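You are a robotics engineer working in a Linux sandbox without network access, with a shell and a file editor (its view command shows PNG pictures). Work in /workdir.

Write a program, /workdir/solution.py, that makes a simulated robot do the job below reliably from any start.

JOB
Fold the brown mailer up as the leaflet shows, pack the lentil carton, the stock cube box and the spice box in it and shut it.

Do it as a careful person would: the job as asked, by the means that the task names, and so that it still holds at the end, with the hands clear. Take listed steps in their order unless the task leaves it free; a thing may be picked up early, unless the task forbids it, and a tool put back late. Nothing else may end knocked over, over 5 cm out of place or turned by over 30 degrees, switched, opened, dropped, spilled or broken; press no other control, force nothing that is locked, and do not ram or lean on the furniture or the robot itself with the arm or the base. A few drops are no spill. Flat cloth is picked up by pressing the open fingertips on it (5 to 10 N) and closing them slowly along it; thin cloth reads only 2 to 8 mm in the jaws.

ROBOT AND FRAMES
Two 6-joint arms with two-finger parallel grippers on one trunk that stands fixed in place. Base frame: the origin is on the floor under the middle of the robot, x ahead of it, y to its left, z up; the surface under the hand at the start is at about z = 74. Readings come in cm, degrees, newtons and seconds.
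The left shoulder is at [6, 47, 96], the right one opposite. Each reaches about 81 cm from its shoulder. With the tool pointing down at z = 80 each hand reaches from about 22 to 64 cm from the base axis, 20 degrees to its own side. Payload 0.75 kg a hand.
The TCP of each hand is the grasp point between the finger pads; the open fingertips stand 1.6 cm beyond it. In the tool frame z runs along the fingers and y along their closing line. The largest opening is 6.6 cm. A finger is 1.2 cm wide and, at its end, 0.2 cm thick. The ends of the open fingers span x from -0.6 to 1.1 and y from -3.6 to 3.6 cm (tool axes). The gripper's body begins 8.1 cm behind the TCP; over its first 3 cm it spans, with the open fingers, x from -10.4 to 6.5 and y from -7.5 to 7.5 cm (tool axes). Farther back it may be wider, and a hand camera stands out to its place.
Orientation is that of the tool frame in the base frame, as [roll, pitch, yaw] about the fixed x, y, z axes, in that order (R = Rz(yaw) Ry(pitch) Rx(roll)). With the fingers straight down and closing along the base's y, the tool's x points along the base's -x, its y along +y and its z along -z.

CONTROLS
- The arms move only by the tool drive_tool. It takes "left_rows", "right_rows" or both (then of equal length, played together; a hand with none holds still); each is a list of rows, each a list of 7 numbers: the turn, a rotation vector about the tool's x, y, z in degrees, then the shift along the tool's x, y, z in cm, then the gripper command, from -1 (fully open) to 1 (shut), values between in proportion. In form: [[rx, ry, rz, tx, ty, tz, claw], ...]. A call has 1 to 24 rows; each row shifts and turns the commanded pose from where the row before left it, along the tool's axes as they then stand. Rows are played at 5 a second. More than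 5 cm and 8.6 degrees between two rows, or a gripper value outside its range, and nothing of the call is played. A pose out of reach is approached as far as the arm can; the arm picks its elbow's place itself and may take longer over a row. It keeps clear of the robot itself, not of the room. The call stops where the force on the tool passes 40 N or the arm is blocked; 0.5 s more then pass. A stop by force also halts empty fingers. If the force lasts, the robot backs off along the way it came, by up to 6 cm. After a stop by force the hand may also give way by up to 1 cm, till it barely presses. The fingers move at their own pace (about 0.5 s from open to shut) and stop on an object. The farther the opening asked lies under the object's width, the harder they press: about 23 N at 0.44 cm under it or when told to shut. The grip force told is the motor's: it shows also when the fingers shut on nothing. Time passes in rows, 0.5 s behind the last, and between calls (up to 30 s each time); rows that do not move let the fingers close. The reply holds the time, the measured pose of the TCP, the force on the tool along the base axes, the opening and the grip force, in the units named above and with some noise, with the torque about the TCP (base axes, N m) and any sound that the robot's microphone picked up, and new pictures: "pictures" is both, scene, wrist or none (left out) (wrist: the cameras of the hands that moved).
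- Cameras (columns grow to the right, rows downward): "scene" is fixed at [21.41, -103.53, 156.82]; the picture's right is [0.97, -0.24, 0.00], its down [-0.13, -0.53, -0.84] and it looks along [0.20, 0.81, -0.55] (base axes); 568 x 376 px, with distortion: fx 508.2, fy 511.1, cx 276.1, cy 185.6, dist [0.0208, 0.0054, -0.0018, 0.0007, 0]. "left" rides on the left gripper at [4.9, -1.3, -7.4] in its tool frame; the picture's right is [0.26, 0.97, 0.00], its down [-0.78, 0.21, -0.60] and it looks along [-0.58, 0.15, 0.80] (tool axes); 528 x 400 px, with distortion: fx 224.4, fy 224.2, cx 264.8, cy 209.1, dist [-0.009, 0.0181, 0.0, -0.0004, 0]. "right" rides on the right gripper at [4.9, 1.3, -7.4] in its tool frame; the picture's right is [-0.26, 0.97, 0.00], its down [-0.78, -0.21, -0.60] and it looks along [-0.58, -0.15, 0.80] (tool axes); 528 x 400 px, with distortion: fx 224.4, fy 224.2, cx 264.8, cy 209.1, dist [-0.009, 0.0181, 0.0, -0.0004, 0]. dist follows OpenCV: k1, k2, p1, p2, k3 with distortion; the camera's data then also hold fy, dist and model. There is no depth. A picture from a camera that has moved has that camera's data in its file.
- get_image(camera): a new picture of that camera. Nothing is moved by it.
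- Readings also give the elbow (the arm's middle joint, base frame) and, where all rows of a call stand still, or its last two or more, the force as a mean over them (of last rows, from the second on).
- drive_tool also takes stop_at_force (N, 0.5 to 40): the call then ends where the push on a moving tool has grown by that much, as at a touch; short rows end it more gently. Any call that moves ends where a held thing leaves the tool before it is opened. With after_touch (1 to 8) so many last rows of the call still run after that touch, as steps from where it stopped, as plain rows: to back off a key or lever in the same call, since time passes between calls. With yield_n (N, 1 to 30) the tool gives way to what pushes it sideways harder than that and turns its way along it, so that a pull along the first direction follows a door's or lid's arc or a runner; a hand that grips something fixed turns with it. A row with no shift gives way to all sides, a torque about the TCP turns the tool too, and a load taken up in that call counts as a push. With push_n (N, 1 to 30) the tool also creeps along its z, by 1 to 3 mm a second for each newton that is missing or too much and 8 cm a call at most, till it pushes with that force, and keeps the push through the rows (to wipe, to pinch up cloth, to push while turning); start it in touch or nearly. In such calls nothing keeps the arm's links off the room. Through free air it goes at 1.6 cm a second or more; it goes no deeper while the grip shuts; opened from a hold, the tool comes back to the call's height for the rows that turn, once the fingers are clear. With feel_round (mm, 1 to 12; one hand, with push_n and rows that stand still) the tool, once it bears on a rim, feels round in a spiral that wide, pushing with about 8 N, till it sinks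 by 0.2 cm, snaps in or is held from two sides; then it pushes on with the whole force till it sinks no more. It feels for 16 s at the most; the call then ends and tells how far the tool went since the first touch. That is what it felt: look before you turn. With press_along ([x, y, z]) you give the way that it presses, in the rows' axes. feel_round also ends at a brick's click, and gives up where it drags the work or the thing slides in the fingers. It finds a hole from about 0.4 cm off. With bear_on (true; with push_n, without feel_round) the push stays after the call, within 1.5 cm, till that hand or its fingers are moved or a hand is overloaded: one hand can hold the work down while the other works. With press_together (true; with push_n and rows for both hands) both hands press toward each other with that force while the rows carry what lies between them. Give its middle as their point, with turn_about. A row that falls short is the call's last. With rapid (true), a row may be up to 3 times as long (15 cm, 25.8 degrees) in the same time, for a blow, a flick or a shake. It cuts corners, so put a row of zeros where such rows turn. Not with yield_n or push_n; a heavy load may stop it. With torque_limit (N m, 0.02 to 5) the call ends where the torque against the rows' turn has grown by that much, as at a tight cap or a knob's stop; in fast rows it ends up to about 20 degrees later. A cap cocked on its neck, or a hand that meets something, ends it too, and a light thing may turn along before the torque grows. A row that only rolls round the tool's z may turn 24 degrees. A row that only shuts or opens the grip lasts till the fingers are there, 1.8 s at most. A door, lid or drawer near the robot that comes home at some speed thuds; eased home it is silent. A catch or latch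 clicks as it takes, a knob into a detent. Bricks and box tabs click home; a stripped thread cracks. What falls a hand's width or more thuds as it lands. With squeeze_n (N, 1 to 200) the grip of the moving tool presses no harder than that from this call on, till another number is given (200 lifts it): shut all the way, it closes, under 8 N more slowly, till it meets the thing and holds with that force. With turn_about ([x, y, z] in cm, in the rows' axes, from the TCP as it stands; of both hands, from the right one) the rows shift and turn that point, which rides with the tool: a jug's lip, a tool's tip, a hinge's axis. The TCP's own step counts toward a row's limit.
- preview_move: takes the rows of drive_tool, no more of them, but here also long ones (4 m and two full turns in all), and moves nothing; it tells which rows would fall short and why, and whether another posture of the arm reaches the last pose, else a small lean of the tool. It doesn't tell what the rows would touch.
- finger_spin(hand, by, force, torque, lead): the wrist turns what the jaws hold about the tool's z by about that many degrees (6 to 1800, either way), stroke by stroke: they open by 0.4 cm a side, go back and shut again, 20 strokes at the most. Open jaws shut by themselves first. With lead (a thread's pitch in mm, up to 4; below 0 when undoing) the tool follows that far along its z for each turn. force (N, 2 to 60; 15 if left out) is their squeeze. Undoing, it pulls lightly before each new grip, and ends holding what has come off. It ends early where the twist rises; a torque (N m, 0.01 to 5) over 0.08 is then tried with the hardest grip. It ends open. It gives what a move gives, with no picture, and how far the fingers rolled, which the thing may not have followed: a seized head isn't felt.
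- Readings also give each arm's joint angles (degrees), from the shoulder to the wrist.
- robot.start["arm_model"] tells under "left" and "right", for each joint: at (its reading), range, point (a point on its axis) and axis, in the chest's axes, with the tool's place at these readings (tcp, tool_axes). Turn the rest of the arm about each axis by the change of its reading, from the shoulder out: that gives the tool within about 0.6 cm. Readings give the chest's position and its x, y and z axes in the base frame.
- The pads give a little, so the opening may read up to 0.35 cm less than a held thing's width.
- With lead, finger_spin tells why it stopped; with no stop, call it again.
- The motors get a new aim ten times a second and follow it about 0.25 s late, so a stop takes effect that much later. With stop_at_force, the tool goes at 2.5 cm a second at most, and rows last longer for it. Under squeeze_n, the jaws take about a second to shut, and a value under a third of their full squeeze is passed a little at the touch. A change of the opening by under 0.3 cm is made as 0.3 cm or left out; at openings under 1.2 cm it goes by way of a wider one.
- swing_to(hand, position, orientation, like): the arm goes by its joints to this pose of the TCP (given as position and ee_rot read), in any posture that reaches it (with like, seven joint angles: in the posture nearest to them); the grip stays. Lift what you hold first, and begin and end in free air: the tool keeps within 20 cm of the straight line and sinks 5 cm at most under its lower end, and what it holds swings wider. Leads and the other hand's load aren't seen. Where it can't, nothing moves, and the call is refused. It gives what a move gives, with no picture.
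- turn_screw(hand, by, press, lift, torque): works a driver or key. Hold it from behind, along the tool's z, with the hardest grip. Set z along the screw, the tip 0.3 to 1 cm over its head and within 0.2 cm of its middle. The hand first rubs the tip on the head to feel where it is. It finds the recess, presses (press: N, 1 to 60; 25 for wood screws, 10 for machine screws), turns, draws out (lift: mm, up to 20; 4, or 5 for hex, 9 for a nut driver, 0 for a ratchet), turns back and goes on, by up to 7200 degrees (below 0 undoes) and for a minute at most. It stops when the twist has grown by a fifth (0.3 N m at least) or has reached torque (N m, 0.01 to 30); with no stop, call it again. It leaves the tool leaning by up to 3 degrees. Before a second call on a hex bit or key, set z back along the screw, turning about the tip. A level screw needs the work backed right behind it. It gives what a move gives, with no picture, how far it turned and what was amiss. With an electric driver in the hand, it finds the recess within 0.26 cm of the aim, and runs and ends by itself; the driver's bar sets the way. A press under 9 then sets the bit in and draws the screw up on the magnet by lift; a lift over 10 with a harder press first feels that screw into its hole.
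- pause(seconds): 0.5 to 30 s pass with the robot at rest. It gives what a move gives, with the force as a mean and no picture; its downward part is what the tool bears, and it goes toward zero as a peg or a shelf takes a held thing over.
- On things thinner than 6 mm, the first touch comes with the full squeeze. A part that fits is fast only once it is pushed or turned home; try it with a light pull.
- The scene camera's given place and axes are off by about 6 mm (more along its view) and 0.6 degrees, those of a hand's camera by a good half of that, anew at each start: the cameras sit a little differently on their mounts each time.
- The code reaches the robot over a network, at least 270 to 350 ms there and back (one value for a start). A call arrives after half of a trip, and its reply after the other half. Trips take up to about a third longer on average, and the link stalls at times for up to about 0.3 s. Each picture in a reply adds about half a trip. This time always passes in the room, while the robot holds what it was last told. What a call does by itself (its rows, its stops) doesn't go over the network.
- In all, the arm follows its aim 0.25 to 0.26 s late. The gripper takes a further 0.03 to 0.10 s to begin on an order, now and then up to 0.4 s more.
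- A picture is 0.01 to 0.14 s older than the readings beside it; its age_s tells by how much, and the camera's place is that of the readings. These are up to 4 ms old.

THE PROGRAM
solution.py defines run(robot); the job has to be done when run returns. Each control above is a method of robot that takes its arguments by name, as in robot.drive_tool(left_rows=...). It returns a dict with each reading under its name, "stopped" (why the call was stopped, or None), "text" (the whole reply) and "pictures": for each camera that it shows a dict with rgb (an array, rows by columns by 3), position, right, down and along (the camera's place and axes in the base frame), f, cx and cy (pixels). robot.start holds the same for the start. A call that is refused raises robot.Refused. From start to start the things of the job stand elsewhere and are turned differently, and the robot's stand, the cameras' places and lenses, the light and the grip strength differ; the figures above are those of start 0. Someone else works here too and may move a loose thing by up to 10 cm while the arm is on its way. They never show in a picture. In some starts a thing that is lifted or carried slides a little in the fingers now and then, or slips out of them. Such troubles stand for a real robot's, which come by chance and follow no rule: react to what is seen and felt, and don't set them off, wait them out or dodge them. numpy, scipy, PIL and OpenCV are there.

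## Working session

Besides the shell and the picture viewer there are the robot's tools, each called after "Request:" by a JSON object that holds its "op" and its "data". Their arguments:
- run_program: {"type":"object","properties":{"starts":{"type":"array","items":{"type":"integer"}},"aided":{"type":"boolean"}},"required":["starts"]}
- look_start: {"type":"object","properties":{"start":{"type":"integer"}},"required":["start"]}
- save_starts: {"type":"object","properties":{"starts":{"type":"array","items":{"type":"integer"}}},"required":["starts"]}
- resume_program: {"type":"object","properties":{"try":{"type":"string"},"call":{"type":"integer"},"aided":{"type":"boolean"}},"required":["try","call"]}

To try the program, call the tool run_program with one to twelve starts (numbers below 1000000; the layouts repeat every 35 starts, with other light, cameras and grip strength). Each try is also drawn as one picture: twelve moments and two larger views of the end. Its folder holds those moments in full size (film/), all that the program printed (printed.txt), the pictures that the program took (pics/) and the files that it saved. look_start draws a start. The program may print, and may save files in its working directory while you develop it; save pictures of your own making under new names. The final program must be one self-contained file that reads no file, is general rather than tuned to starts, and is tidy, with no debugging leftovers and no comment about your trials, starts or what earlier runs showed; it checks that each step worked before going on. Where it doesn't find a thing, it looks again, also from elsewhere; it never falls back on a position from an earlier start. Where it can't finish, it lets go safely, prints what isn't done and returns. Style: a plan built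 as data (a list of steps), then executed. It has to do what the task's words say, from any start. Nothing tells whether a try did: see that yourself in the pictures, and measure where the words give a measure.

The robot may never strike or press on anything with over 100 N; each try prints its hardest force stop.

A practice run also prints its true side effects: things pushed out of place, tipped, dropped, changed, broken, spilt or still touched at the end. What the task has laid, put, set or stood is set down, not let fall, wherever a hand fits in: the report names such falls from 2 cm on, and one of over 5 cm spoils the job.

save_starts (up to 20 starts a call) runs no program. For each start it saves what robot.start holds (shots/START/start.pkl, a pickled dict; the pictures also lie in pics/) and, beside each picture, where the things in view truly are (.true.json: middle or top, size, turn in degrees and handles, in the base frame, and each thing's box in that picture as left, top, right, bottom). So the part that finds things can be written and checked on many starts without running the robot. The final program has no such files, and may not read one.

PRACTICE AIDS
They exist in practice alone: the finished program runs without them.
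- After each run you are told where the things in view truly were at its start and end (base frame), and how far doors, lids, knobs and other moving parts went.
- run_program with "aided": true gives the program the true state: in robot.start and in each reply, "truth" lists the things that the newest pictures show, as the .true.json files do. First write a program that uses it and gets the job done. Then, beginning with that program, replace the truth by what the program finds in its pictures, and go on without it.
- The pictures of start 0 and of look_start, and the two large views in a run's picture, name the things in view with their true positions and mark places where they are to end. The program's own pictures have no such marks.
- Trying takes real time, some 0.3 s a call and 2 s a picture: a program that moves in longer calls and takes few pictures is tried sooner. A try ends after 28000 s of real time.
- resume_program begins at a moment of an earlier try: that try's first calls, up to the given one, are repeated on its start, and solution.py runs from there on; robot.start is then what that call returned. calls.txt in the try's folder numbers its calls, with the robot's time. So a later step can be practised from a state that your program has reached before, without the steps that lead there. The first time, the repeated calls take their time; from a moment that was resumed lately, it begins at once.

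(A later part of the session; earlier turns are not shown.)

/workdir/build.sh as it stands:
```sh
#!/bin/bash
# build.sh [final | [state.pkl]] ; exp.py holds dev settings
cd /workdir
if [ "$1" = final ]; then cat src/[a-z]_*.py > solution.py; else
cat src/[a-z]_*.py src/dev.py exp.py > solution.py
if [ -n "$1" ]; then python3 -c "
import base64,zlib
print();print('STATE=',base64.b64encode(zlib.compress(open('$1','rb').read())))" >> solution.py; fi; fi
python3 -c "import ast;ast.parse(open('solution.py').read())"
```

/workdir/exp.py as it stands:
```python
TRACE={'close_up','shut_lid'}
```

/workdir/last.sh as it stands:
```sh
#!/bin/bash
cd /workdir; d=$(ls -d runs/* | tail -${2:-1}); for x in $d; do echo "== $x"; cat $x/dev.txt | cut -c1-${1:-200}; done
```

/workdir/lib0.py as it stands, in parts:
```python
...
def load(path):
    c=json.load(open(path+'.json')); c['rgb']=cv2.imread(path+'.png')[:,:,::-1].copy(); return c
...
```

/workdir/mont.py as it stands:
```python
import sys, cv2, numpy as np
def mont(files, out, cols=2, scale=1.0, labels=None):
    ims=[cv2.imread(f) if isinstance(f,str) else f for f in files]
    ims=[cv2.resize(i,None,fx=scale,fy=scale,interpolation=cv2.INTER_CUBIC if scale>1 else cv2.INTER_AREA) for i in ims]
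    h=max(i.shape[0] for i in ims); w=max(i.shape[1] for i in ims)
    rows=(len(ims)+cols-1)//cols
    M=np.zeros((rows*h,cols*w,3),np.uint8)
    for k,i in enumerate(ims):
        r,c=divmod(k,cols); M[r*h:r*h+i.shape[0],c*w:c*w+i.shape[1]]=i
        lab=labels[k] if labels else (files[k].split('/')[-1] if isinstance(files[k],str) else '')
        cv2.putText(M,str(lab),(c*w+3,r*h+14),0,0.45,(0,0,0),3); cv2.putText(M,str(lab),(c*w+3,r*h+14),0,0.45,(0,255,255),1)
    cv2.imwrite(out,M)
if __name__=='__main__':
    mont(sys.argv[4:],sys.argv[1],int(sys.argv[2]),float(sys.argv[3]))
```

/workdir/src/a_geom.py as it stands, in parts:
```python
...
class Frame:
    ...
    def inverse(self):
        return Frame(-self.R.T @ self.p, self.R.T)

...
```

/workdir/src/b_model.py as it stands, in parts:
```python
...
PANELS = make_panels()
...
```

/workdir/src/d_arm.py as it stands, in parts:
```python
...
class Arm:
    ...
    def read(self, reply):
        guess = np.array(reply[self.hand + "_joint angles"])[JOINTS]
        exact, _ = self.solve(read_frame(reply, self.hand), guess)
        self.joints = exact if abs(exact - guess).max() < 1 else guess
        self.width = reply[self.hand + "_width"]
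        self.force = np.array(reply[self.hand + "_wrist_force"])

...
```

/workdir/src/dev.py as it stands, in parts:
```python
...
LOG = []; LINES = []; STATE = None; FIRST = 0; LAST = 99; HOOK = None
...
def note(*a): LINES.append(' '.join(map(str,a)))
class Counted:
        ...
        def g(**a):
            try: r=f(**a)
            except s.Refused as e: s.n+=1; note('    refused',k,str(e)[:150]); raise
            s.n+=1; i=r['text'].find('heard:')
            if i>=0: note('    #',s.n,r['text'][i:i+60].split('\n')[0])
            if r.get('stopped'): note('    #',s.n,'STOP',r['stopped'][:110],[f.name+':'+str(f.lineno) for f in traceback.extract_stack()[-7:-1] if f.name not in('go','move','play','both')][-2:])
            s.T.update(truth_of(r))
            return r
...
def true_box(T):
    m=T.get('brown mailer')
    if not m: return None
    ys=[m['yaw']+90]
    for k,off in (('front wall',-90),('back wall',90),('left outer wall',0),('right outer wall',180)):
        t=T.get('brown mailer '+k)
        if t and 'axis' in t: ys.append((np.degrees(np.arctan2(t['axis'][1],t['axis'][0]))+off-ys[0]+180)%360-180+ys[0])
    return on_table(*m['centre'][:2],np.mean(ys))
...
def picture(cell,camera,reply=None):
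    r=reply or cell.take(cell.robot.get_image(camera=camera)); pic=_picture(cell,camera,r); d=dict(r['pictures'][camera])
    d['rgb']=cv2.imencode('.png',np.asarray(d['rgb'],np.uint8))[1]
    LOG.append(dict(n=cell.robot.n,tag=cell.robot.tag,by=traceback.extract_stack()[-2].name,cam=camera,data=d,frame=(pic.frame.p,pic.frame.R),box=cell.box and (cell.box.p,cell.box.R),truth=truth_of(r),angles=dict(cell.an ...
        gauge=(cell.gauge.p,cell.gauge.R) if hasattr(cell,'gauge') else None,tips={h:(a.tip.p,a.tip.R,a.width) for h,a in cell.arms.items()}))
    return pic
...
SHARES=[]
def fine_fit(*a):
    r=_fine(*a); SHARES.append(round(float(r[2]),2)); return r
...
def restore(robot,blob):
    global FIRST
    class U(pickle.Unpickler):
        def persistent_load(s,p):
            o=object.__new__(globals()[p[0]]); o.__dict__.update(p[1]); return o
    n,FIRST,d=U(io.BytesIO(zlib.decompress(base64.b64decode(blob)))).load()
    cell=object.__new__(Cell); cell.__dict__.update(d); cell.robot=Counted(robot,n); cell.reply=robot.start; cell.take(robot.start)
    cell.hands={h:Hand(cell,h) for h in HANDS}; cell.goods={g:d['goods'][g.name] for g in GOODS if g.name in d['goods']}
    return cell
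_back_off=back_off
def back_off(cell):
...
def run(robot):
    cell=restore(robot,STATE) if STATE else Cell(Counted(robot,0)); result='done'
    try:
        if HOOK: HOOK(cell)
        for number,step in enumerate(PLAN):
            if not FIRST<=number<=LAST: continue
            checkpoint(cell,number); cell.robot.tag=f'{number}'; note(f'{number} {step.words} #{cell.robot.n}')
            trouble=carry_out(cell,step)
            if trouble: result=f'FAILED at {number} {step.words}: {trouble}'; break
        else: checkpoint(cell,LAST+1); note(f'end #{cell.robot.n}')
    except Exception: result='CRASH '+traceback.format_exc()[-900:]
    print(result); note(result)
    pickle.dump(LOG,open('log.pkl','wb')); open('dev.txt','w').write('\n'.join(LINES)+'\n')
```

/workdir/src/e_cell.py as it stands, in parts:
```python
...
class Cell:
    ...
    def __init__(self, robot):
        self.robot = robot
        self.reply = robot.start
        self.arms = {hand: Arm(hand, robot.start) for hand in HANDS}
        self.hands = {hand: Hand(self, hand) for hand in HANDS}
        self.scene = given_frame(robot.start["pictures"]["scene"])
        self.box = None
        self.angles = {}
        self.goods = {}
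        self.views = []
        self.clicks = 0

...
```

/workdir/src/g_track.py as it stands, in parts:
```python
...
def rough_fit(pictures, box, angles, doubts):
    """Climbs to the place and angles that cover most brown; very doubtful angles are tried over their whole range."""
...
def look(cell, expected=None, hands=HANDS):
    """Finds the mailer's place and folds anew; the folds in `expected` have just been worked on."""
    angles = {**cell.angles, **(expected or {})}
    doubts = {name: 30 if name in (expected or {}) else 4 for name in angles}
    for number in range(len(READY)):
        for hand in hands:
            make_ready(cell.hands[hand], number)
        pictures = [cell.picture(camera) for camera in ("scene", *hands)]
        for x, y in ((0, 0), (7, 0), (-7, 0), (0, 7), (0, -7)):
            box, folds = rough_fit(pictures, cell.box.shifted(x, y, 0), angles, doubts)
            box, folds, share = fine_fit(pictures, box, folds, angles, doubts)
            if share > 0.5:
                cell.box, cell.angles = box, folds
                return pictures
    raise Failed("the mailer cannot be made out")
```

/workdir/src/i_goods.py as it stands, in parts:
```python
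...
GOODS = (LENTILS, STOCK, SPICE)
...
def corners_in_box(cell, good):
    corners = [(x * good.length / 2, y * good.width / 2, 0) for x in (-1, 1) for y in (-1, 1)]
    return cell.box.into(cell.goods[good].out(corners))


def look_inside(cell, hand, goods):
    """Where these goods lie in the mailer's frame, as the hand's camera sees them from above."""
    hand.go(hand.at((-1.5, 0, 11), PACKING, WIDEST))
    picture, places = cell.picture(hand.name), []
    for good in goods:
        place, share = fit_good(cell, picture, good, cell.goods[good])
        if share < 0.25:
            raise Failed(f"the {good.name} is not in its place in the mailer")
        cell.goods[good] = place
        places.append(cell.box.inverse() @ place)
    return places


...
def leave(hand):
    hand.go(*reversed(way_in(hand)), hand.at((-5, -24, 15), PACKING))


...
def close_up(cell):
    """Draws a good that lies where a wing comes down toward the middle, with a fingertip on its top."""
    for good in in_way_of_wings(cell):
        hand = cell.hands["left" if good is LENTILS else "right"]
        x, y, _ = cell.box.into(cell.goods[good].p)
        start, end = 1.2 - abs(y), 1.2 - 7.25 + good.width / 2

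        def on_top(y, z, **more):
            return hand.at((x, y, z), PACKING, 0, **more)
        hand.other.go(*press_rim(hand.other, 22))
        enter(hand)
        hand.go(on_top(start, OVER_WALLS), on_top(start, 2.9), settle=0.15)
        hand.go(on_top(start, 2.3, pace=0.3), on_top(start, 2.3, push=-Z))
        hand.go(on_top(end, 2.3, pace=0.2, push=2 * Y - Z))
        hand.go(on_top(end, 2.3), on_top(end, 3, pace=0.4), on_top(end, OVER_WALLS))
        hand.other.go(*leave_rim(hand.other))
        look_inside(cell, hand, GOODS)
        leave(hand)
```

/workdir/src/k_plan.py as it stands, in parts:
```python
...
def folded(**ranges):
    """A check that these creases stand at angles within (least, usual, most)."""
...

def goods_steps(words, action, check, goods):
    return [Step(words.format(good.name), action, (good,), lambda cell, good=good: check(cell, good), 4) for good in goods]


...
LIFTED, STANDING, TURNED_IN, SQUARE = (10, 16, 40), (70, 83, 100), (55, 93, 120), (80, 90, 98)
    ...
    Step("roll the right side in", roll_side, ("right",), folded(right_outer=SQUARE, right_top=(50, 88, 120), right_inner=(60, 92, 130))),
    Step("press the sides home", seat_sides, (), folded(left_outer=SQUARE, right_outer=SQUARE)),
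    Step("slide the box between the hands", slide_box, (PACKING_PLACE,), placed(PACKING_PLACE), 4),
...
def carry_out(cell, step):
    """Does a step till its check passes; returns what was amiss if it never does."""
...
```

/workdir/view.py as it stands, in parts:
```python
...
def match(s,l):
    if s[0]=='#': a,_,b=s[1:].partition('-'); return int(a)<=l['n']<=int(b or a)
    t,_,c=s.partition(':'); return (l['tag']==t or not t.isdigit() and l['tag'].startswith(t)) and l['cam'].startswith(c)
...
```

```bash
cd /workdir && ./last.sh 200 | sed -E 's/ [LR](fe|be|o|t)=[0-9/]+//g'
```

```text
== runs/061_start14
24 make room for the wings #504
   [clos1250] [0.2 0.3] -0.3 t0 | r [-2.9 -8.6  6.5] e[0.1 0.2 0.6] w0.0 F[-2. -2. 28.]
   [clos1251] [0.2 0.3] -0.3 t0 | l [-1.1 10.1  9.5] e[-0.1  0.1 -0.1] w6.59 F[-4.  7.  1.] r [-2.9 -8.6  6.5] e[0.1 0.2 0.6] w0.0 F[-3. -3. 27.]
   [clos1252] [0.2 0.3] -0.4 t0 | l [0.6 4.  2.8] e[-0.1 -0.  -0.1] w0.0 F[ 1. -2.  3.] r [-2.9 -8.6  6.5] e[0.1 0.2 0.6] w0.0 F[-3. -3. 27.]
   [clos1253] [0.2 0.3] -0.4 t0 | l [0.6 4.  2.3] e[-0.1 -0.  -0. ] w0.0 F[ 1. -2.  7.] r [-2.9 -8.6  6.5] e[0.1 0.2 0.6] w0.0 F[-2. -3. 26.]
   [clos1254] [0.2 0.3] -0.4 t0 | l [0.5 3.4 2.3] e[-0.2 -0.1 -0. ] w0.0 F[-5.  8.  4.] r [-2.9 -8.5  6.5] e[0.1 0.3 0.6] w0.0 F[-3. -2. 27.]
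   [clos1255] [0.2 0.3] -0.3 t0 | l [0.4 3.5 8.9] e[-0.3 -0.1 -0.1] w0.0 F[ 1.  0. -4.] r [-2.9 -8.5  6.5] e[0.1 0.3 0.6] w0.0 F[-2. -3. 27.]
   [clos1256] [0.2 0.3] -0.6 t0 | l [0.4 3.5 9.1] e[-0.2 -0.1  0.1] w0.0 F[ 0. -2. -3.]
   [clos1257] [0.2 0.3] -0.6 t0 | l [-1.7 -0.  10.8] e[-0.2 -0.1 -0.2] w6.59 F[-5.  9.  1.]
  lenti l [39.1  7. ] -7 s0.59 in [0.6 5.4] -7 err [-0.   0.2] 0
  stock l [39.1 -4.2] 6 s0.56 in [ 0.6 -5.8] 6 err [-0.1  0.1] 0
  spice l [38.7  1.6] 2 s0.58 in [ 0.2 -0. ] 2 err [-0.   0.2] 1
   [clos1258] [0.2 0.3] -0.6 t0 |
   [clos1250] [0.2 0.3] -0.6 t0 | l [-3.1  8.6  5.9] e[-0.1 -0.2  0. ] w0.0 F[-0. -0. 23.]
   [clos1251] [0.2 0.3] -0.6 t0 | l [-3.1  8.6  5.9] e[-0.1 -0.2  0. ] w0.0 F[ 0. -2. 22.] r [ -1.2 -10.1   9.6] e[-0.2 -0.1  0. ] w0.0 F[-4. -6.  1.]
   [clos1252] [0.2 0.3] -0.6 t0 | l [-3.1  8.6  5.9] e[-0.1 -0.2  0. ] w0.0 F[ 0. -0. 22.] r [ 0.6 -4.6  3. ] e[ 0.  -0.   0.1] w0.0 F[ 1.  1. -4.]
   [clos1253] [0.2 0.3] -0.6 t0 | l [-3.1  8.6  5.9] e[-0.1 -0.2  0. ] w0.0 F[-0. -2. 20.] r [ 0.7 -4.7  2.3] e[ 0.1 -0.1  0. ] w0.0 F[1. 0. 4.]
   [clos1254] [0.2 0.3] -0.6 t0 | l [-3.1  8.6  5.9] e[-0.1 -0.2  0. ] w0.0 F[ 1. -1. 21.] r [ 0.5 -3.5  2.4] e[-0.1  0.3  0.1] w0.0 F[-4. -9.  4.]
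   [clos1255] [0.2 0.3] -0.6 t0 | l [-3.1  8.6  5.9] e[-0.1 -0.2  0. ] w0.0 F[-0. -2. 22.] r [ 0.6 -3.7  9. ] e[0.  0.1 0. ] w0.0 F[ 1.  1. -4.]
   [clos1256] [0.1 0.4] -0.6 t0 | r [ 0.6 -3.7  9.2] e[0.  0.1 0.2] w0.0 F[ 2.  3. -5.]
   [clos1257] [0.1 0.4] -0.6 t0 | r [-1.7  0.1 11.1] e[-0.2  0.1  0.1] w6.59 F[ -5. -10.   0.]
  lenti r [39.1  6.9] -7 s0.65 in [0.6 5.4] -7 err [ 0.  -0.1] 0
  stock r [39.  -3.8] 6 s0.54 in [ 0.5 -5.4] 6 err [-0.  -0.1] 0
  spice r [38.7  1.5] 1 s0.60 in [ 0.2 -0.1] 1 err [ 0.1 -0. ] 1
   [clos1258] [0.1 0.4] -0.6 t0 |
   [clos1250] [0.2 0.6] -0.6 t0 | r [-2.8 -8.7  6.4] e[0.2 0.1 0.5] w0.0 F[-6. -6. 30.]
   [clos1251] [0.2 0.6] -0.6 t0 | l [-1.1 10.   9.6] e[-0.1  0.   0. ] w0.0 F[-5.  6.  2.] r [-2.8 -8.6  6.4] e[0.2 0.2 0.5] w0.0 F[-5. -6. 30.]
   [clos1252] [0.2 0.6] -0.6 t0 | l [0.5 4.2 3. ] e[-0.1 -0.   0.1] w0.0 F[ 1. -2.  3.] r [-2.8 -8.6  6.4] e[0.2 0.2 0.5] w0.0 F[-5. -6. 30.]
   [clos1253] [0.2 0.6] -0.6 t0 | l [0.5 4.1 2.3] e[-0.1 -0.1 -0. ] w0.0 F[ 0. -0.  4.] r [-2.8 -8.6  6.4] e[0.2 0.2 0.5] w0.0 F[-5. -6. 27.]
   [clos1254] [0.2 0.6] -0.6 t0 | l [0.2 3.1 2.3] e[-0.4 -0.5  0. ] w0.0 F[-4.  9.  2.] r [-2.8 -8.6  6.4] e[0.2 0.2 0.5] w0.0 F[-1. -3. 29.]
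   [clos1255] [0.2 0.6] -0.6 t0 | l [0.3 3.3 8.8] e[-0.2 -0.2 -0.2] w0.0 F[ 0. -0. -4.] r [-2.8 -8.6  6.4] e[0.2 0.2 0.5] w0.0 F[-0. -3. 28.]
   [clos1256] [0.2 0.6] -0.6 t0 | l [0.4 3.3 9. ] e[-0.2 -0.3  0. ] w0.0 F[ 2. -2. -3.]
   [clos1257] [0.2 0.6] -0.6 t0 | l [-1.6 -0.2 10.8] e[-0.1 -0.2 -0.2] w6.56 F[-4.  8.  0.]
  lenti l [39.1  7.1] -6 s0.58 in [0.6 5.5] -6 err [-0.   0.2] 1
  stock l [39.  -3.4] 6 s0.57 in [ 0.5 -5. ] 6 err [-0.1  0.1] 0
  spice l [38.7  1.8] 1 s0.60 in [0.2 0.2] 1 err [-0.   0.2] 1
   [clos1258] [0.2 0.6] -0.6 t0 |
   [clos1250] [0.2 0.6] -0.6 t0 | l [-3.   8.7  5.8] e[-0.  -0.1 -0.1] w0.0 F[ 2. -3. 20.]
   [clos1251] [0.2 0.6] -0.6 t0 | l [-3.   8.7  5.8] e[-0.  -0.1 -0.1] w0.0 F[ 1. -2. 20.] r [ -1.  -10.    9.7] e[-0.  -0.   0.1] w0.0 F[-4. -5.  1.]
   [clos1252] [0.2 0.6] -0.6 t0 | l [-3.   8.8  5.8] e[-0.  -0.  -0.1] w0.0 F[ 1. -1. 19.] r [ 0.4 -3.9  2.9] e[-0.1 -0.1  0. ] w0.0 F[-0.  1.  2.]
   [clos1253] [0.2 0.6] -0.6 t0 | l [-3.   8.8  5.8] e[-0.  -0.  -0.1] w0.0 F[ 2. -2. 18.] r [ 0.4 -3.9  2.3] e[-0.1 -0.1 -0. ] w0.0 F[-3. -3.  5.]
   [clos1254] [0.2 0.6] -0.6 t0 | l [-3.   8.8  5.8] e[-0.   0.  -0.1] w0.0 F[ 1. -0. 20.] r [ 0.5 -3.8  2.3] e[-0.1  0.   0. ] w0.0 F[ 1. -0.  6.]
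   [clos1255] [0.2 0.6] -0.6 t0 | l [-3.   8.8  5.8] e[-0.   0.  -0.1] w0.0 F[ 1. -2. 19.] r [ 0.4 -3.6  9. ] e[-0.1  0.2 -0. ] w0.0 F[ 1.  2. -5.]
   [clos1256] [0.2 0.7] -0.3 t0 | r [ 0.5 -3.6  9.2] e[-0.   0.2  0.2] w0.0 F[ 2.  1. -4.]
   [clos1257] [0.2 0.7] -0.3 t0 | r [-1.8  0.2 10.9] e[-0.3  0.2 -0.1] w6.59 F[ -4. -10.   1.]
  lenti r [39.1  7.1] -7 s0.65 in [0.6 5.5] -7 err [0. 0.] 0
  stock r [39.2 -3.3] 6 s0.56 in [ 0.7 -4.9] 6 err [-0.1 -0.1] -1
  spice r [38.7  1.7] 0 s0.60 in [0.2 0.1] 0 err [-0. -0.] -1
   [clos1258] [0.2 0.7] -0.3 t0 |
   [clos1250] [0.3 0.8] 0.1 t0 | r [-3.  -8.5  6.3] e[-0.   0.3  0.4] w0.0 F[-4. -7. 32.]
   [clos1251] [0.3 0.9] 0.1 t0 | l [-1.1 10.   9.5] e[-0.1 -0.  -0.1] w0.0 F[-4.  6.  0.] r [-3.  -8.5  6.3] e[-0.   0.3  0.4] w0.0 F[-5. -3. 27.]
   [clos1252] [0.3 0.9] 0.1 t0 | l [0.7 4.3 2.9] e[ 0.1 -0.  -0. ] w0.0 F[ 0. -1.  2.] r [-3.  -8.5  6.3] e[-0.   0.3  0.4] w0.0 F[-4. -4. 26.]
   [clos1253] [0.3 0.9] 0.1 t0 | l [0.7 4.3 2.3] e[ 0.1 -0.  -0. ] w0.0 F[ 2. -3.  6.] r [-3.  -8.5  6.3] e[-0.   0.3  0.4] w0.0 F[-3. -3. 25.]
   [clos1254] [0.3 0.9] 0.1 t0 | l [0.2 3.1 2.3] e[-0.4 -0.4 -0. ] w0.0 F[-5.  8.  2.] r [-3.  -8.5  6.3] e[-0.   0.3  0.4] w0.0 F[-5. -4. 26.]
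   [clos1255] [0.3 0.9] 0.1 t0 | l [0.4 3.4 8.9] e[-0.2 -0.1 -0.1] w0.0 F[-0.  0. -5.] r [-3.  -8.5  6.4] e[-0.   0.3  0.5] w0.0 F[-3. -4. 26.]
   [clos1256] [0.3 0.9] 0.1 t0 | l [0.4 3.4 9.1] e[-0.2 -0.2  0.1] w0.0 F[ 0. -1. -4.]
   [clos1257] [0.3 0.9] 0.1 t0 | l [-1.7 -0.1 10.8] e[-0.2 -0.1 -0.2] w6.59 F[-4.  8. -1.]
  lenti l [39.1  7.3] -6 s0.58 in [0.6 5.7] -6 err [-0.   0.2] -0
  stock l [39.3 -2.9] 6 s0.56 in [ 0.8 -4.5] 6 err [-0.   0.1] 0
  spice l [38.8  2.1] 0 s0.60 in [0.3 0.5] 0 err [-0.   0.1] -1
   [clos1258] [0.3 0.9] 0.1 t0 |
FAILED at 24 make room for the wings: it does not look right
```

```bash
cd /workdir && python3 - <<'E'
import pickle
L=pickle.load(open('runs/061_start14/log.pkl','rb'))
print([(l['n'],l['cam']) for l in L if l['by']=='look_inside'])
E
python3 view.py 61 24:l 24:r -o
```

```text
[(523, 'left'), (548, 'right'), (569, 'left'), (590, 'right'), (611, 'left')]
runs/061_start14 5
```

View /workdir/v/a.png

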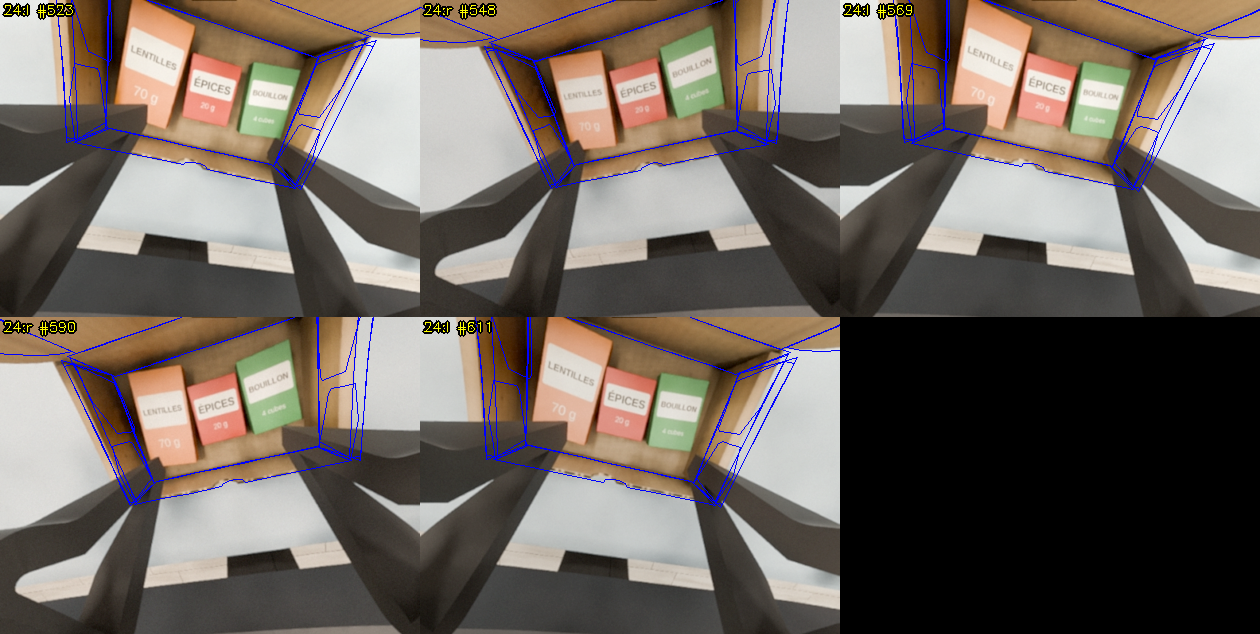

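```bash
cd /workdir && python3 - <<'E'
p='src/i_goods.py'; s=open(p).read()
s=s.replace("""    picture, places = cell.picture(hand.name), []
""","""    picture, places = cell.picture(hand.name), []
    box, _, share = fine_fit([picture], rough_fit([picture], cell.box, cell.angles, {})[0], cell.angles, {}, {})
    if share > 0.3:
        cell.box = box
""")
s=s.replace("""        look_inside(cell, hand, GOODS)
        leave(hand)
""","""        look_inside(cell, hand, GOODS)
        leave(hand)
""")
open(p,'w').write(s)
p='src/g_track.py'; s=open(p).read()
s=s.replace("else 4 for name in angles}","else 4 for name in angles if name not in cell.locked}")
open(p,'w').write(s)
p='src/e_cell.py'; s=open(p).read()
s=s.replace("        self.goods = {}\n","        self.locked = {}\n        self.goods = {}\n")
open(p,'w').write(s)
p='src/k_plan.py'; s=open(p).read()
s=s.replace("""def goods_steps(""","""def is_locked(cell):
    \"\"\"Whether both sides stand; from then on the creases of the box's body are known to be square.\"\"\"
    if not folded(left_outer=SQUARE, right_outer=SQUARE)(cell):
        return False
    cell.locked = {name: 90 for name in PANELS if name.endswith(("front", "back", "ear", "outer", "top", "inner"))}
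    cell.angles.update(cell.locked)
    return True


def goods_steps(""")
s=s.replace("""seat_sides, (), folded(left_outer=SQUARE, right_outer=SQUARE)),""","""seat_sides, (), is_locked),""")
open(p,'w').write(s)
p='src/dev.py'; s=open(p).read()
s=s.replace("cell=object.__new__(Cell); cell.__dict__.update(d);","cell=object.__new__(Cell); cell.locked={}; cell.__dict__.update(d);")
s=s.replace("_back_off=back_off","""_look_inside=look_inside
def look_inside(cell,hand,goods):
    cell.robot.T={}; SHARES.clear()
    try: return _look_inside(cell,hand,goods)
    finally:
        b=true_box(cell.robot.T); LOG[-1]['result']=(cell.box.p,cell.box.R,dict(cell.angles))
        if b is not None: e=(cell.gauge@b).inverse()@cell.box; note(f'  inside q{SHARES} err {e.p[:2]} {e.yaw:.1f}',*[f'{g.name[:2]} {corners_in_box(cell,g)[:,1].min():.1f}..{corners_in_box(cell,g)[:,1].max():.1f}' for g in goods])
_back_off=back_off""")
s=s.replace("""            trouble=carry_out(cell,step)
""","""            def counted(cell,*a,f=step.action): note('  try'); return f(cell,*a)
            trouble=carry_out(cell,step._replace(action=counted))
""")
open(p,'w').write(s)
E
cat > sum.py <<'E'
# sum.py [count | first-last] : one compact block per run
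import sys,glob,re
a=sys.argv[1] if len(sys.argv)>1 else '1'; R=sorted(glob.glob('runs/*'))
R=[r for r in R if int(a.split('-')[0])<=int(r[5:8])<=int(a.split('-')[1])] if '-' in a else R[-int(a):]
for r in R:
    try: T=open(r+'/dev.txt').read().split('\n')
    except OSError: print(r,'no dev'); continue
    out=[]; step=None; steps={}
    for l in T:
        m=re.match(r'(\d+) .* #(\d+)$',l)
        if m: step=int(m[1]); steps[step]=[]; continue
        if step is not None: steps[step].append(l)
    errs=[max(abs(float(x)) for x in m.split()) for l in T if l.startswith(('  look','  inside')) for m in re.findall(r'err \[([^\]]*)\]',l)]
    qs=[float(m.split(',')[-1]) for l in T if l.startswith('  look') for m in re.findall(r'q\[([^\]]+)\]',l)]
    for n,L in steps.items():
        tries=sum(l=='  try' for l in L); looks=[l for l in L if l.startswith('  look')]; s=''
        want={5:'Ri',6:'Rfe',7:'Li',8:'Lbe',9:'B',11:'F',12:'R.e',13:'L.e',14:'[FB]',15:'L[ti]',17:'R[ti]',25:'flap',26:'Lw',27:'Rw',28:'lid|flap'}.get(n)
        if want: s='>'.join(','.join(x.split('/')[-1] for x in re.findall(r' (?:%s)=([-\d/]+)'%want,l)) for l in looks)
        clicks=sum(l.count('click') for l in L if 'heard' in l); other=[l.split('heard:')[1].strip()[:20] for l in L if 'heard' in l and 'click' not in l]
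        ins=[l for l in L if l.startswith('  inside')]
        if ins and n>=22: s+=' '.join(re.findall(r'[a-z]{2} -?[\d.]+\.\.-?[\d.]+',ins[-1]))
        fails=[l[10:60] for l in L if l.startswith('  FAILED')]
        if s or tries>1 or clicks or other or fails: out.append(f"{n}{'x%d'%tries if tries>1 else ''}:{s}{'c'*clicks}"+''.join(f' !{o}' for o in other+fails))
    print(r[5:],'|',[l for l in T if l][-1][:150],f'| err {max(errs,default=0)} q {min(qs,default=0)}'); print('   ',' '.join(out))
E
echo "" > exp.py; ./build.sh
```

```text
(no output)
```

Request:
{"op": "run_program", "data": {"starts": [14,0,1,2], "aided": true}}

```text
start 14: the program ran to its end; ended at 1224 s after 625 calls; force stops 1, the hardest at 40 N; side effects: none; picture: runs/062_start14/film.png
truly, at the start (base frame, cm): brown mailer middle [30.8, -5.0, 74.1], turned -89.0 degrees; lentil carton middle [47.6, 31.2, 74.9], turned -108.0 degrees; brown mailer inside top [31.2, -5.0, 74.3], turned -89.0 degrees; stock cube box middle [53.2, 22.5, 74.9], turned -101.0 degrees; spice box middle [52.0, -25.6, 74.9], turned -78.0 degrees; brown mailer left inner wall middle [30.5, 14.2, 74.1], turned to 0.0 degrees (shut 90.0, open 0.0); brown mailer left wall top middle [30.5, 11.0, 74.1], turned to 0.0 degrees (shut 90.0, open 0.0); brown mailer back wall middle [39.6, -4.8, 74.1], turned to -0.0 degrees (shut 90.0, open 0.0); brown mailer right outer wall middle [31.1, -17.7, 74.1], turned to -0.0 degrees (shut 90.0, open 0.0); brown mailer left outer wall middle [30.6, 7.8, 74.1], turned to -0.0 degrees (shut 90.0, open 0.0); brown mailer right back ear middle [39.7, -16.9, 74.1], turned to 0.0 degrees (shut 90.0, open 0.0); brown mailer left back ear middle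 [39.3, 7.3, 74.1], turned to 0.0 degrees (shut 90.0, open 0.0); brown mailer right wall top middle [31.1, -21.0, 74.1], turned to 0.0 degrees (shut 90.0, open 0.0); brown mailer front wall middle [22.1, -5.1, 74.1], turned to 0.0 degrees (shut 90.0, open 0.0); brown mailer right front ear middle [22.4, -17.2, 74.1], turned to -0.0 degrees (shut 90.0, open 0.0); brown mailer left front ear middle [21.9, 7.0, 74.1], turned to -0.0 degrees (shut 90.0, open 0.0)
truly, at the end (base frame, cm): brown mailer middle [37.7, 1.4, 74.1], turned -90.0 degrees; lentil carton middle [38.1, 6.6, 75.2], turned -91.0 degrees; brown mailer left wall top middle [37.7, 10.9, 79.9], turned to 93.2 degrees (shut 90.0, open 0.0); brown mailer right wall top middle [37.7, -8.1, 79.9], turned to 92.2 degrees (shut 90.0, open 0.0); brown mailer left lid wing middle [37.3, 10.0, 78.9], turned to 93.4 degrees (shut 90.0, open 0.0); brown mailer right lid wing middle [37.4, -7.0, 78.9], turned to 98.3 degrees (shut 90.0, open 0.0); brown mailer left outer wall middle [37.7, 11.2, 77.1], turned to 89.5 degrees (shut 90.0, open 0.0); brown mailer right outer wall middle [37.7, -8.5, 77.1], turned to 89.5 degrees (shut 90.0, open 0.0); eight-sided hub middle [26.0, -38.5, 77.9], turned -90.0 degrees; brown mailer tuck flap middle [32.2, 1.4, 79.4], turned to 98.4 degrees (shut 90.0, open 0.0); brown mailer lid middle [37.8, 1.4, 81.0], turned to 79.2 degrees (shut 90.0, open 0.0); brown mailer front wall middle [31.8, 1.4, 77.0], turned to 89.8 degrees (shut 90.0, open 0.0); marble foot middle [40.0, -38.5, 76.7], turned -90.0 degrees; brown mailer back wall middle [43.5, 1.4, 77.1], turned to 90.7 degrees (shut 90.0, open 0.0); yoghurt maker cover middle [34.2, 56.0, 79.6], turned 180.0 degrees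; square post middle [54.5, -43.0, 75.2], turned -98.0 degrees
truly, parts that move: brown mailer left inner wall turns from 90 (shut) to 0 (open) degrees: 0 at the start, 0 to 109.9 on the way, 86.1 at the end; brown mailer left wall top turns from 90 (shut) to 0 (open) degrees: 0 at the start, 0 to 98.8 on the way, 93.2 at the end; brown mailer back wall turns from 90 (shut) to 0 (open) degrees: -0 at the start, -0.1 to 150 on the way, 90.7 at the end; brown mailer right outer wall turns from 90 (shut) to 0 (open) degrees: -0 at the start, -0.2 to 91 on the way, 89.5 at the end; brown mailer left outer wall turns from 90 (shut) to 0 (open) degrees: -0 at the start, -0.2 to 90.5 on the way, 89.5 at the end; brown mailer right back ear turns from 90 (shut) to 0 (open) degrees: 0 at the start, -18.6 to 162.6 on the way, 89.5 at the end; brown mailer left back ear turns from 90 (shut) to 0 (open) degrees: 0 at the start, -40.3 to 162.6 on the way, 89.5 at the end; brown mailer right wall top turns from 90 (shut) to 0 (open) degrees: 0 at the start, -0.2 to 97.9 on the way, 92.2 at the end
FAILED at 28 shut the lid: it does not look right

start 0: the program ran to its end; ended at 1347 s after 672 calls; force stops 1, the hardest at 40 N; side effects: none; picture: runs/062_start0/film.png
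truly, at the start (base frame, cm): brown mailer middle [33.6, -3.4, 74.1], turned -93.0 degrees; lentil carton middle [42.2, 25.1, 74.9], turned -101.0 degrees; brown mailer inside top [34.0, -3.4, 74.3], turned -93.0 degrees; stock cube box middle [47.4, 14.7, 74.9], turned -113.0 degrees; spice box middle [50.0, -24.7, 74.9], turned -76.0 degrees; brown mailer right outer wall middle [33.0, -16.1, 74.1], turned to -0.0 degrees (shut 90.0, open 0.0); brown mailer right wall top middle [32.8, -19.4, 74.1], turned to 0.0 degrees (shut 90.0, open 0.0); brown mailer right back ear middle [41.7, -15.9, 74.1], turned to 0.0 degrees (shut 90.0, open 0.0); brown mailer back wall middle [42.4, -3.8, 74.1], turned to -0.0 degrees (shut 90.0, open 0.0); brown mailer right front ear middle [24.4, -15.0, 74.1], turned to -0.0 degrees (shut 90.0, open 0.0); brown mailer front wall middle [24.9, -2.9, 74.1], turned to 0.0 degrees (shut 90.0, open 0.0); brown mailer right inner wall middle [32.7, -22.5, 74.1], turned to 0.0 degrees (shut 90.0, open 0.0); brown mailer left wall top middle [34.4, 12.6, 74.1], turned to 0.0 degrees (shut 90.0, open 0.0); brown mailer left outer wall middle [34.3, 9.3, 74.1], turned to -0.0 degrees (shut 90.0, open 0.0); brown mailer left inner wall middle [34.6, 15.8, 74.1], turned to 0.0 degrees (shut 90.0, open 0.0); brown mailer right lid wing middle [50.6, -15.1, 74.1], turned to 0.0 degrees (shut 90.0, open 0.0)
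truly, at the end (base frame, cm): brown mailer middle [36.8, 1.9, 74.1], turned -96.0 degrees; lentil carton middle [37.7, 7.1, 75.2], turned -98.0 degrees; brown mailer right wall top middle [35.8, -7.6, 79.9], turned to 92.8 degrees (shut 90.0, open 0.0); brown mailer left wall top middle [37.8, 11.3, 79.9], turned to 94.5 degrees (shut 90.0, open 0.0); brown mailer right outer wall middle [35.8, -7.9, 77.1], turned to 89.5 degrees (shut 90.0, open 0.0); brown mailer right lid wing middle [35.6, -6.0, 78.8], turned to 111.2 degrees (shut 90.0, open 0.0); brown mailer left lid wing middle [37.4, 10.3, 78.7], turned to 96.5 degrees (shut 90.0, open 0.0); brown mailer left outer wall middle [37.9, 11.7, 77.1], turned to 89.6 degrees (shut 90.0, open 0.0); brown mailer tuck flap middle [31.2, 2.5, 79.0], turned to 97.5 degrees (shut 90.0, open 0.0); eight-sided hub middle [26.0, -38.5, 77.9], turned -90.0 degrees; brown mailer lid middle [36.9, 1.9, 80.7], turned to 80.7 degrees (shut 90.0, open 0.0); brown mailer front wall middle [30.9, 2.5, 77.0], turned to 89.3 degrees (shut 90.0, open 0.0); marble foot middle [40.0, -38.5, 76.7], turned -90.0 degrees; brown mailer back wall middle [42.6, 1.2, 77.1], turned to 91.3 degrees (shut 90.0, open 0.0); yoghurt maker cover middle [34.2, 56.0, 79.6], turned 180.0 degrees; square post middle [54.5, -43.0, 75.2], turned -98.0 degrees
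truly, parts that move: brown mailer right outer wall turns from 90 (shut) to 0 (open) degrees: -0 at the start, -0.2 to 90.4 on the way, 89.5 at the end; brown mailer right wall top turns from 90 (shut) to 0 (open) degrees: 0 at the start, -0.3 to 98.1 on the way, 92.8 at the end; brown mailer right back ear turns from 90 (shut) to 0 (open) degrees: 0 at the start, -13.9 to 161.8 on the way, 89.5 at the end; brown mailer back wall turns from 90 (shut) to 0 (open) degrees: -0 at the start, -0 to 148.3 on the way, 91.3 at the end; brown mailer right front ear turns from 90 (shut) to 0 (open) degrees: -0 at the start, -36.6 to 158.6 on the way, 89.5 at the end; brown mailer front wall turns from 90 (shut) to 0 (open) degrees: 0 at the start, 0 to 149.1 on the way, 89.3 at the end; brown mailer right inner wall turns from 90 (shut) to 0 (open) degrees: 0 at the start, 0 to 109.8 on the way, 86.5 at the end; brown mailer left wall top turns from 90 (shut) to 0 (open) degrees: 0 at the start, -0.1 to 97.9 on the way, 94.5 at the end
FAILED at 28 shut the lid: it does not look right

start 1: the program ran to its end; ended at 806 s after 416 calls; force stops 2, the hardest at 40 N; side effects: none; picture: runs/062_start1/film.png
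truly, at the start (base frame, cm): brown mailer middle [31.2, -1.5, 74.1], turned -68.0 degrees; lentil carton middle [43.7, 27.7, 74.9], turned -89.0 degrees; brown mailer inside top [31.6, -1.4, 74.3], turned -68.0 degrees; stock cube box middle [53.2, 21.8, 74.9], turned -88.0 degrees; spice box middle [54.1, -15.7, 74.9], turned -126.0 degrees; brown mailer right outer wall middle [36.1, -13.3, 74.1], turned to -0.0 degrees (shut 90.0, open 0.0); brown mailer right wall top middle [37.3, -16.3, 74.1], turned to 0.0 degrees (shut 90.0, open 0.0); brown mailer right front ear middle [27.8, -16.0, 74.1], turned to -0.0 degrees (shut 90.0, open 0.0); brown mailer right inner wall middle [38.5, -19.2, 74.1], turned to 0.0 degrees (shut 90.0, open 0.0); brown mailer right back ear middle [43.8, -9.4, 74.1], turned to 0.0 degrees (shut 90.0, open 0.0); brown mailer left back ear middle [34.6, 13.0, 74.1], turned to 0.0 degrees (shut 90.0, open 0.0); brown mailer left wall top middle [25.1, 13.3, 74.1], turned to 0.0 degrees (shut 90.0, open 0.0); brown mailer left outer wall middle [26.3, 10.3, 74.1], turned to -0.0 degrees (shut 90.0, open 0.0); brown mailer front wall middle [23.1, -4.9, 74.1], turned to 0.0 degrees (shut 90.0, open 0.0); brown mailer left inner wall middle [23.9, 16.2, 74.1], turned to 0.0 degrees (shut 90.0, open 0.0); brown mailer back wall middle [39.3, 1.9, 74.1], turned to -0.0 degrees (shut 90.0, open 0.0)
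truly, at the end (base frame, cm): brown mailer middle [41.8, 4.5, 74.1], turned -84.0 degrees; lentil carton middle [50.8, 36.9, 74.9], turned -81.0 degrees; brown mailer inside top [42.2, 4.6, 74.3], turned -84.0 degrees; stock cube box middle [56.0, 28.5, 74.9], turned -80.0 degrees; spice box middle [59.0, -21.8, 74.9], turned -90.0 degrees; brown mailer left wall top middle [40.3, 18.1, 79.0], turned to 31.0 degrees (shut 90.0, open 0.0); brown mailer left inner wall middle [40.6, 15.6, 80.6], turned to 71.1 degrees (shut 90.0, open 0.0); brown mailer left lid wing middle [46.7, 16.0, 85.8], turned to 1.4 degrees (shut 90.0, open 0.0); brown mailer left outer wall middle [40.5, 16.2, 76.4], turned to 50.3 degrees (shut 90.0, open 0.0); brown mailer right inner wall middle [43.8, -14.4, 75.0], turned to 15.2 degrees (shut 90.0, open 0.0); brown mailer right front ear middle [39.5, -5.2, 76.9], turned to 91.6 degrees (shut 90.0, open 0.0); brown mailer left front ear middle [37.5, 13.5, 76.9], turned to 93.2 degrees (shut 90.0, open 0.0); brown mailer right lid wing middle [49.1, -5.6, 85.8], turned to -1.2 degrees (shut 90.0, open 0.0); brown mailer right wall top middle [43.5, -11.3, 74.2], turned to 0.4 degrees (shut 90.0, open 0.0); brown mailer left back ear middle [44.1, 14.2, 77.0], turned to 93.4 degrees (shut 90.0, open 0.0); brown mailer right outer wall middle [43.1, -8.1, 74.2], turned to 0.6 degrees (shut 90.0, open 0.0)
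truly, parts that move: brown mailer right outer wall turns from 90 (shut) to 0 (open) degrees: -0 at the start, -0.2 to 2.1 on the way, 0.6 at the end; brown mailer right wall top turns from 90 (shut) to 0 (open) degrees: 0 at the start, 0 to 5.2 on the way, 0.4 at the end; brown mailer right front ear turns from 90 (shut) to 0 (open) degrees: -0 at the start, -36.8 to 160.4 on the way, 91.6 at the end; brown mailer right inner wall turns from 90 (shut) to 0 (open) degrees: 0 at the start, 0 to 41 on the way, 15.2 at the end; brown mailer right back ear turns from 90 (shut) to 0 (open) degrees: 0 at the start, -15.2 to 162.1 on the way, 93.1 at the end; brown mailer left back ear turns from 90 (shut) to 0 (open) degrees: 0 at the start, -38.6 to 162.3 on the way, 93.4 at the end; brown mailer left wall top turns from 90 (shut) to 0 (open) degrees: 0 at the start, -0.5 to 59.6 on the way, 31 at the end; brown mailer left outer wall turns from 90 (shut) to 0 (open) degrees: -0 at the start, -0.2 to 90.5 on the way, 50.3 at the end
FAILED at 15 roll the left side in: stopped in row 10 (left hand): the force on the tool passed its limit at 40 N (the readings are from after the stop); the commanded pose is now the measured one

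start 2: the program ran to its end; ended at 671 s after 346 calls; force stops 0; side effects: none; picture: runs/062_start2/film.png
truly, at the start (base frame, cm): brown mailer middle [28.7, -0.3, 74.1], turned -72.0 degrees; lentil carton middle [52.8, 27.2, 74.9], turned -98.0 degrees; brown mailer inside top [29.1, -0.2, 74.3], turned -72.0 degrees; stock cube box middle [58.7, 16.9, 74.9], turned -73.0 degrees; spice box middle [57.2, -24.7, 74.9], turned -84.0 degrees; brown mailer left lid wing middle [42.0, 15.4, 74.1], turned to 0.0 degrees (shut 90.0, open 0.0); brown mailer left back ear middle [33.2, 13.9, 74.1], turned to 0.0 degrees (shut 90.0, open 0.0); brown mailer left wall top middle [23.7, 14.9, 74.1], turned to 0.0 degrees (shut 90.0, open 0.0); brown mailer left outer wall middle [24.7, 11.9, 74.1], turned to -0.0 degrees (shut 90.0, open 0.0); brown mailer left inner wall middle [22.8, 18.0, 74.1], turned to 0.0 degrees (shut 90.0, open 0.0); brown mailer lid middle [45.3, 5.1, 74.1], turned to -0.0 degrees (shut 90.0, open 0.0); brown mailer back wall middle [37.1, 2.4, 74.1], turned to -0.0 degrees (shut 90.0, open 0.0); brown mailer right outer wall middle [32.6, -12.4, 74.1], turned to -0.0 degrees (shut 90.0, open 0.0); brown mailer right wall top middle [33.6, -15.5, 74.1], turned to 0.0 degrees (shut 90.0, open 0.0); brown mailer right back ear middle [40.6, -9.1, 74.1], turned to 0.0 degrees (shut 90.0, open 0.0); brown mailer right inner wall middle [34.6, -18.5, 74.1], turned to 0.0 degrees (shut 90.0, open 0.0)
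truly, at the end (base frame, cm): brown mailer middle [41.3, 4.7, 74.1], turned -83.0 degrees; lentil carton middle [50.2, 36.6, 74.9], turned -82.0 degrees; brown mailer inside top [41.7, 4.8, 74.3], turned -83.0 degrees; stock cube box middle [55.5, 27.8, 74.9], turned -82.0 degrees; spice box middle [58.4, -22.4, 74.9], turned -90.0 degrees; brown mailer left inner wall middle [38.9, 23.6, 74.9], turned to 15.2 degrees (shut 90.0, open 0.0); brown mailer left front ear middle [32.6, 15.8, 76.7], turned to -15.2 degrees (shut 90.0, open 0.0); brown mailer right front ear middle [38.5, -5.1, 77.4], turned to 92.6 degrees (shut 90.0, open 0.0); brown mailer left wall top middle [39.3, 20.6, 74.2], turned to 0.4 degrees (shut 90.0, open 0.0); brown mailer right inner wall middle [43.6, -14.2, 75.1], turned to 16.6 degrees (shut 90.0, open 0.0); brown mailer left lid wing middle [49.2, 16.6, 85.3], turned to -0.9 degrees (shut 90.0, open 0.0); brown mailer left outer wall middle [39.7, 17.4, 74.2], turned to 0.1 degrees (shut 90.0, open 0.0); brown mailer right wall top middle [43.2, -11.1, 74.2], turned to 0.3 degrees (shut 90.0, open 0.0); brown mailer left back ear middle [44.3, 14.5, 77.6], turned to 93.6 degrees (shut 90.0, open 0.0); brown mailer right outer wall middle [42.8, -7.9, 74.2], turned to 0.4 degrees (shut 90.0, open 0.0); brown mailer right back ear middle [46.6, -4.0, 77.6], turned to 93.6 degrees (shut 90.0, open 0.0)
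truly, parts that move: brown mailer left lid wing turns from 90 (shut) to 0 (open) degrees: 0 at the start, -1.1 to 0.4 on the way, -0.9 at the end; brown mailer left back ear turns from 90 (shut) to 0 (open) degrees: 0 at the start, -38.4 to 162.1 on the way, 93.6 at the end; brown mailer left wall top turns from 90 (shut) to 0 (open) degrees: 0 at the start, -0.1 to 5.8 on the way, 0.4 at the end; brown mailer left outer wall turns from 90 (shut) to 0 (open) degrees: -0 at the start, -0.2 to 0.9 on the way, 0.1 at the end; brown mailer left inner wall turns from 90 (shut) to 0 (open) degrees: 0 at the start, 0 to 40.3 on the way, 15.2 at the end; brown mailer lid turns from 90 (shut) to 0 (open) degrees: -0 at the start, -1 to 1.3 on the way, -0.2 at the end; brown mailer back wall turns from 90 (shut) to 0 (open) degrees: -0 at the start, -0.5 to 148.5 on the way, 73 at the end; brown mailer right outer wall turns from 90 (shut) to 0 (open) degrees: -0 at the start, -0.2 to 2.1 on the way, 0.4 at the end
FAILED at 13 fold the left ears in: the left hand cannot reach [28.7 18.7 75.6]
```

```bash
cd /workdir && python3 sum.py 4
```

```text
062_start0 | FAILED at 28 shut the lid: it does not look right | err 0.2 q 0.71
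    4x3: 5:17 6:17 7:17 8:16 9:82 10x2: 11:84 12:92,94 13:96,95 14:85,88 15:82,98cc 17:82,97cc !stopped in row 7 (right hand): the force on the to 21x2: !stopped in row 5 (left hand): the held thing left  22x2:le 2.2..7.3 st -7.6..-3.1 23:sp -2.6..1.9 25:60 26:97 27x2:24>95 28x3:78,99>79,99>81,98
062_start1 | FAILED at 15 roll the left side in: stopped in row 10 (left hand): the force on the tool passed its limit at 40 N (the readings are from after the sto | err 0.1 q 0.79
    3x2: !the spice box is no longer where it was 5:15 6:17 7x2:0>18 8:16 9:82 10x2: 11:84 12:92,93 13:93,93 14:88,89 15x3:31,71>31,71>31,71 !stopped in row 10 (left hand): the force on the to !stopped in row 10 (left hand): the force on the to
062_start14 | FAILED at 28 shut the lid: it does not look right | err 0.1 q 0.7
    4x4: 5:16 6:17 7:16 8:18 9:83 10x2: 11:83 12:94,94 13:96,94 14:85,89 15:79,100 16:cc 17:77,102 !stopped in row 6 (right hand): the force on the to 18:cc 22x2:le 2.1..7.3 st -7.8..-3.3 23:sp -2.8..1.8 25x2:60>60 26:94 27:96 28x3:79,99>79,99>79,98
062_start2 | FAILED at 13 fold the left ears in: the left hand cannot reach [28.7 18.7 75.6] | err 0.1 q 0.78
    4x2: 5:17 6:18 7:15 8:17 9:78 10x3: 11:84 12:93,94 13x3:-15,94>-15,94>-15,94 !the left hand cannot reach [28.8 18.7 75.7] !the left hand cannot reach [28.9 18.8 75.6] !the left hand cannot reach [28.7 18.7 75.6]
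```

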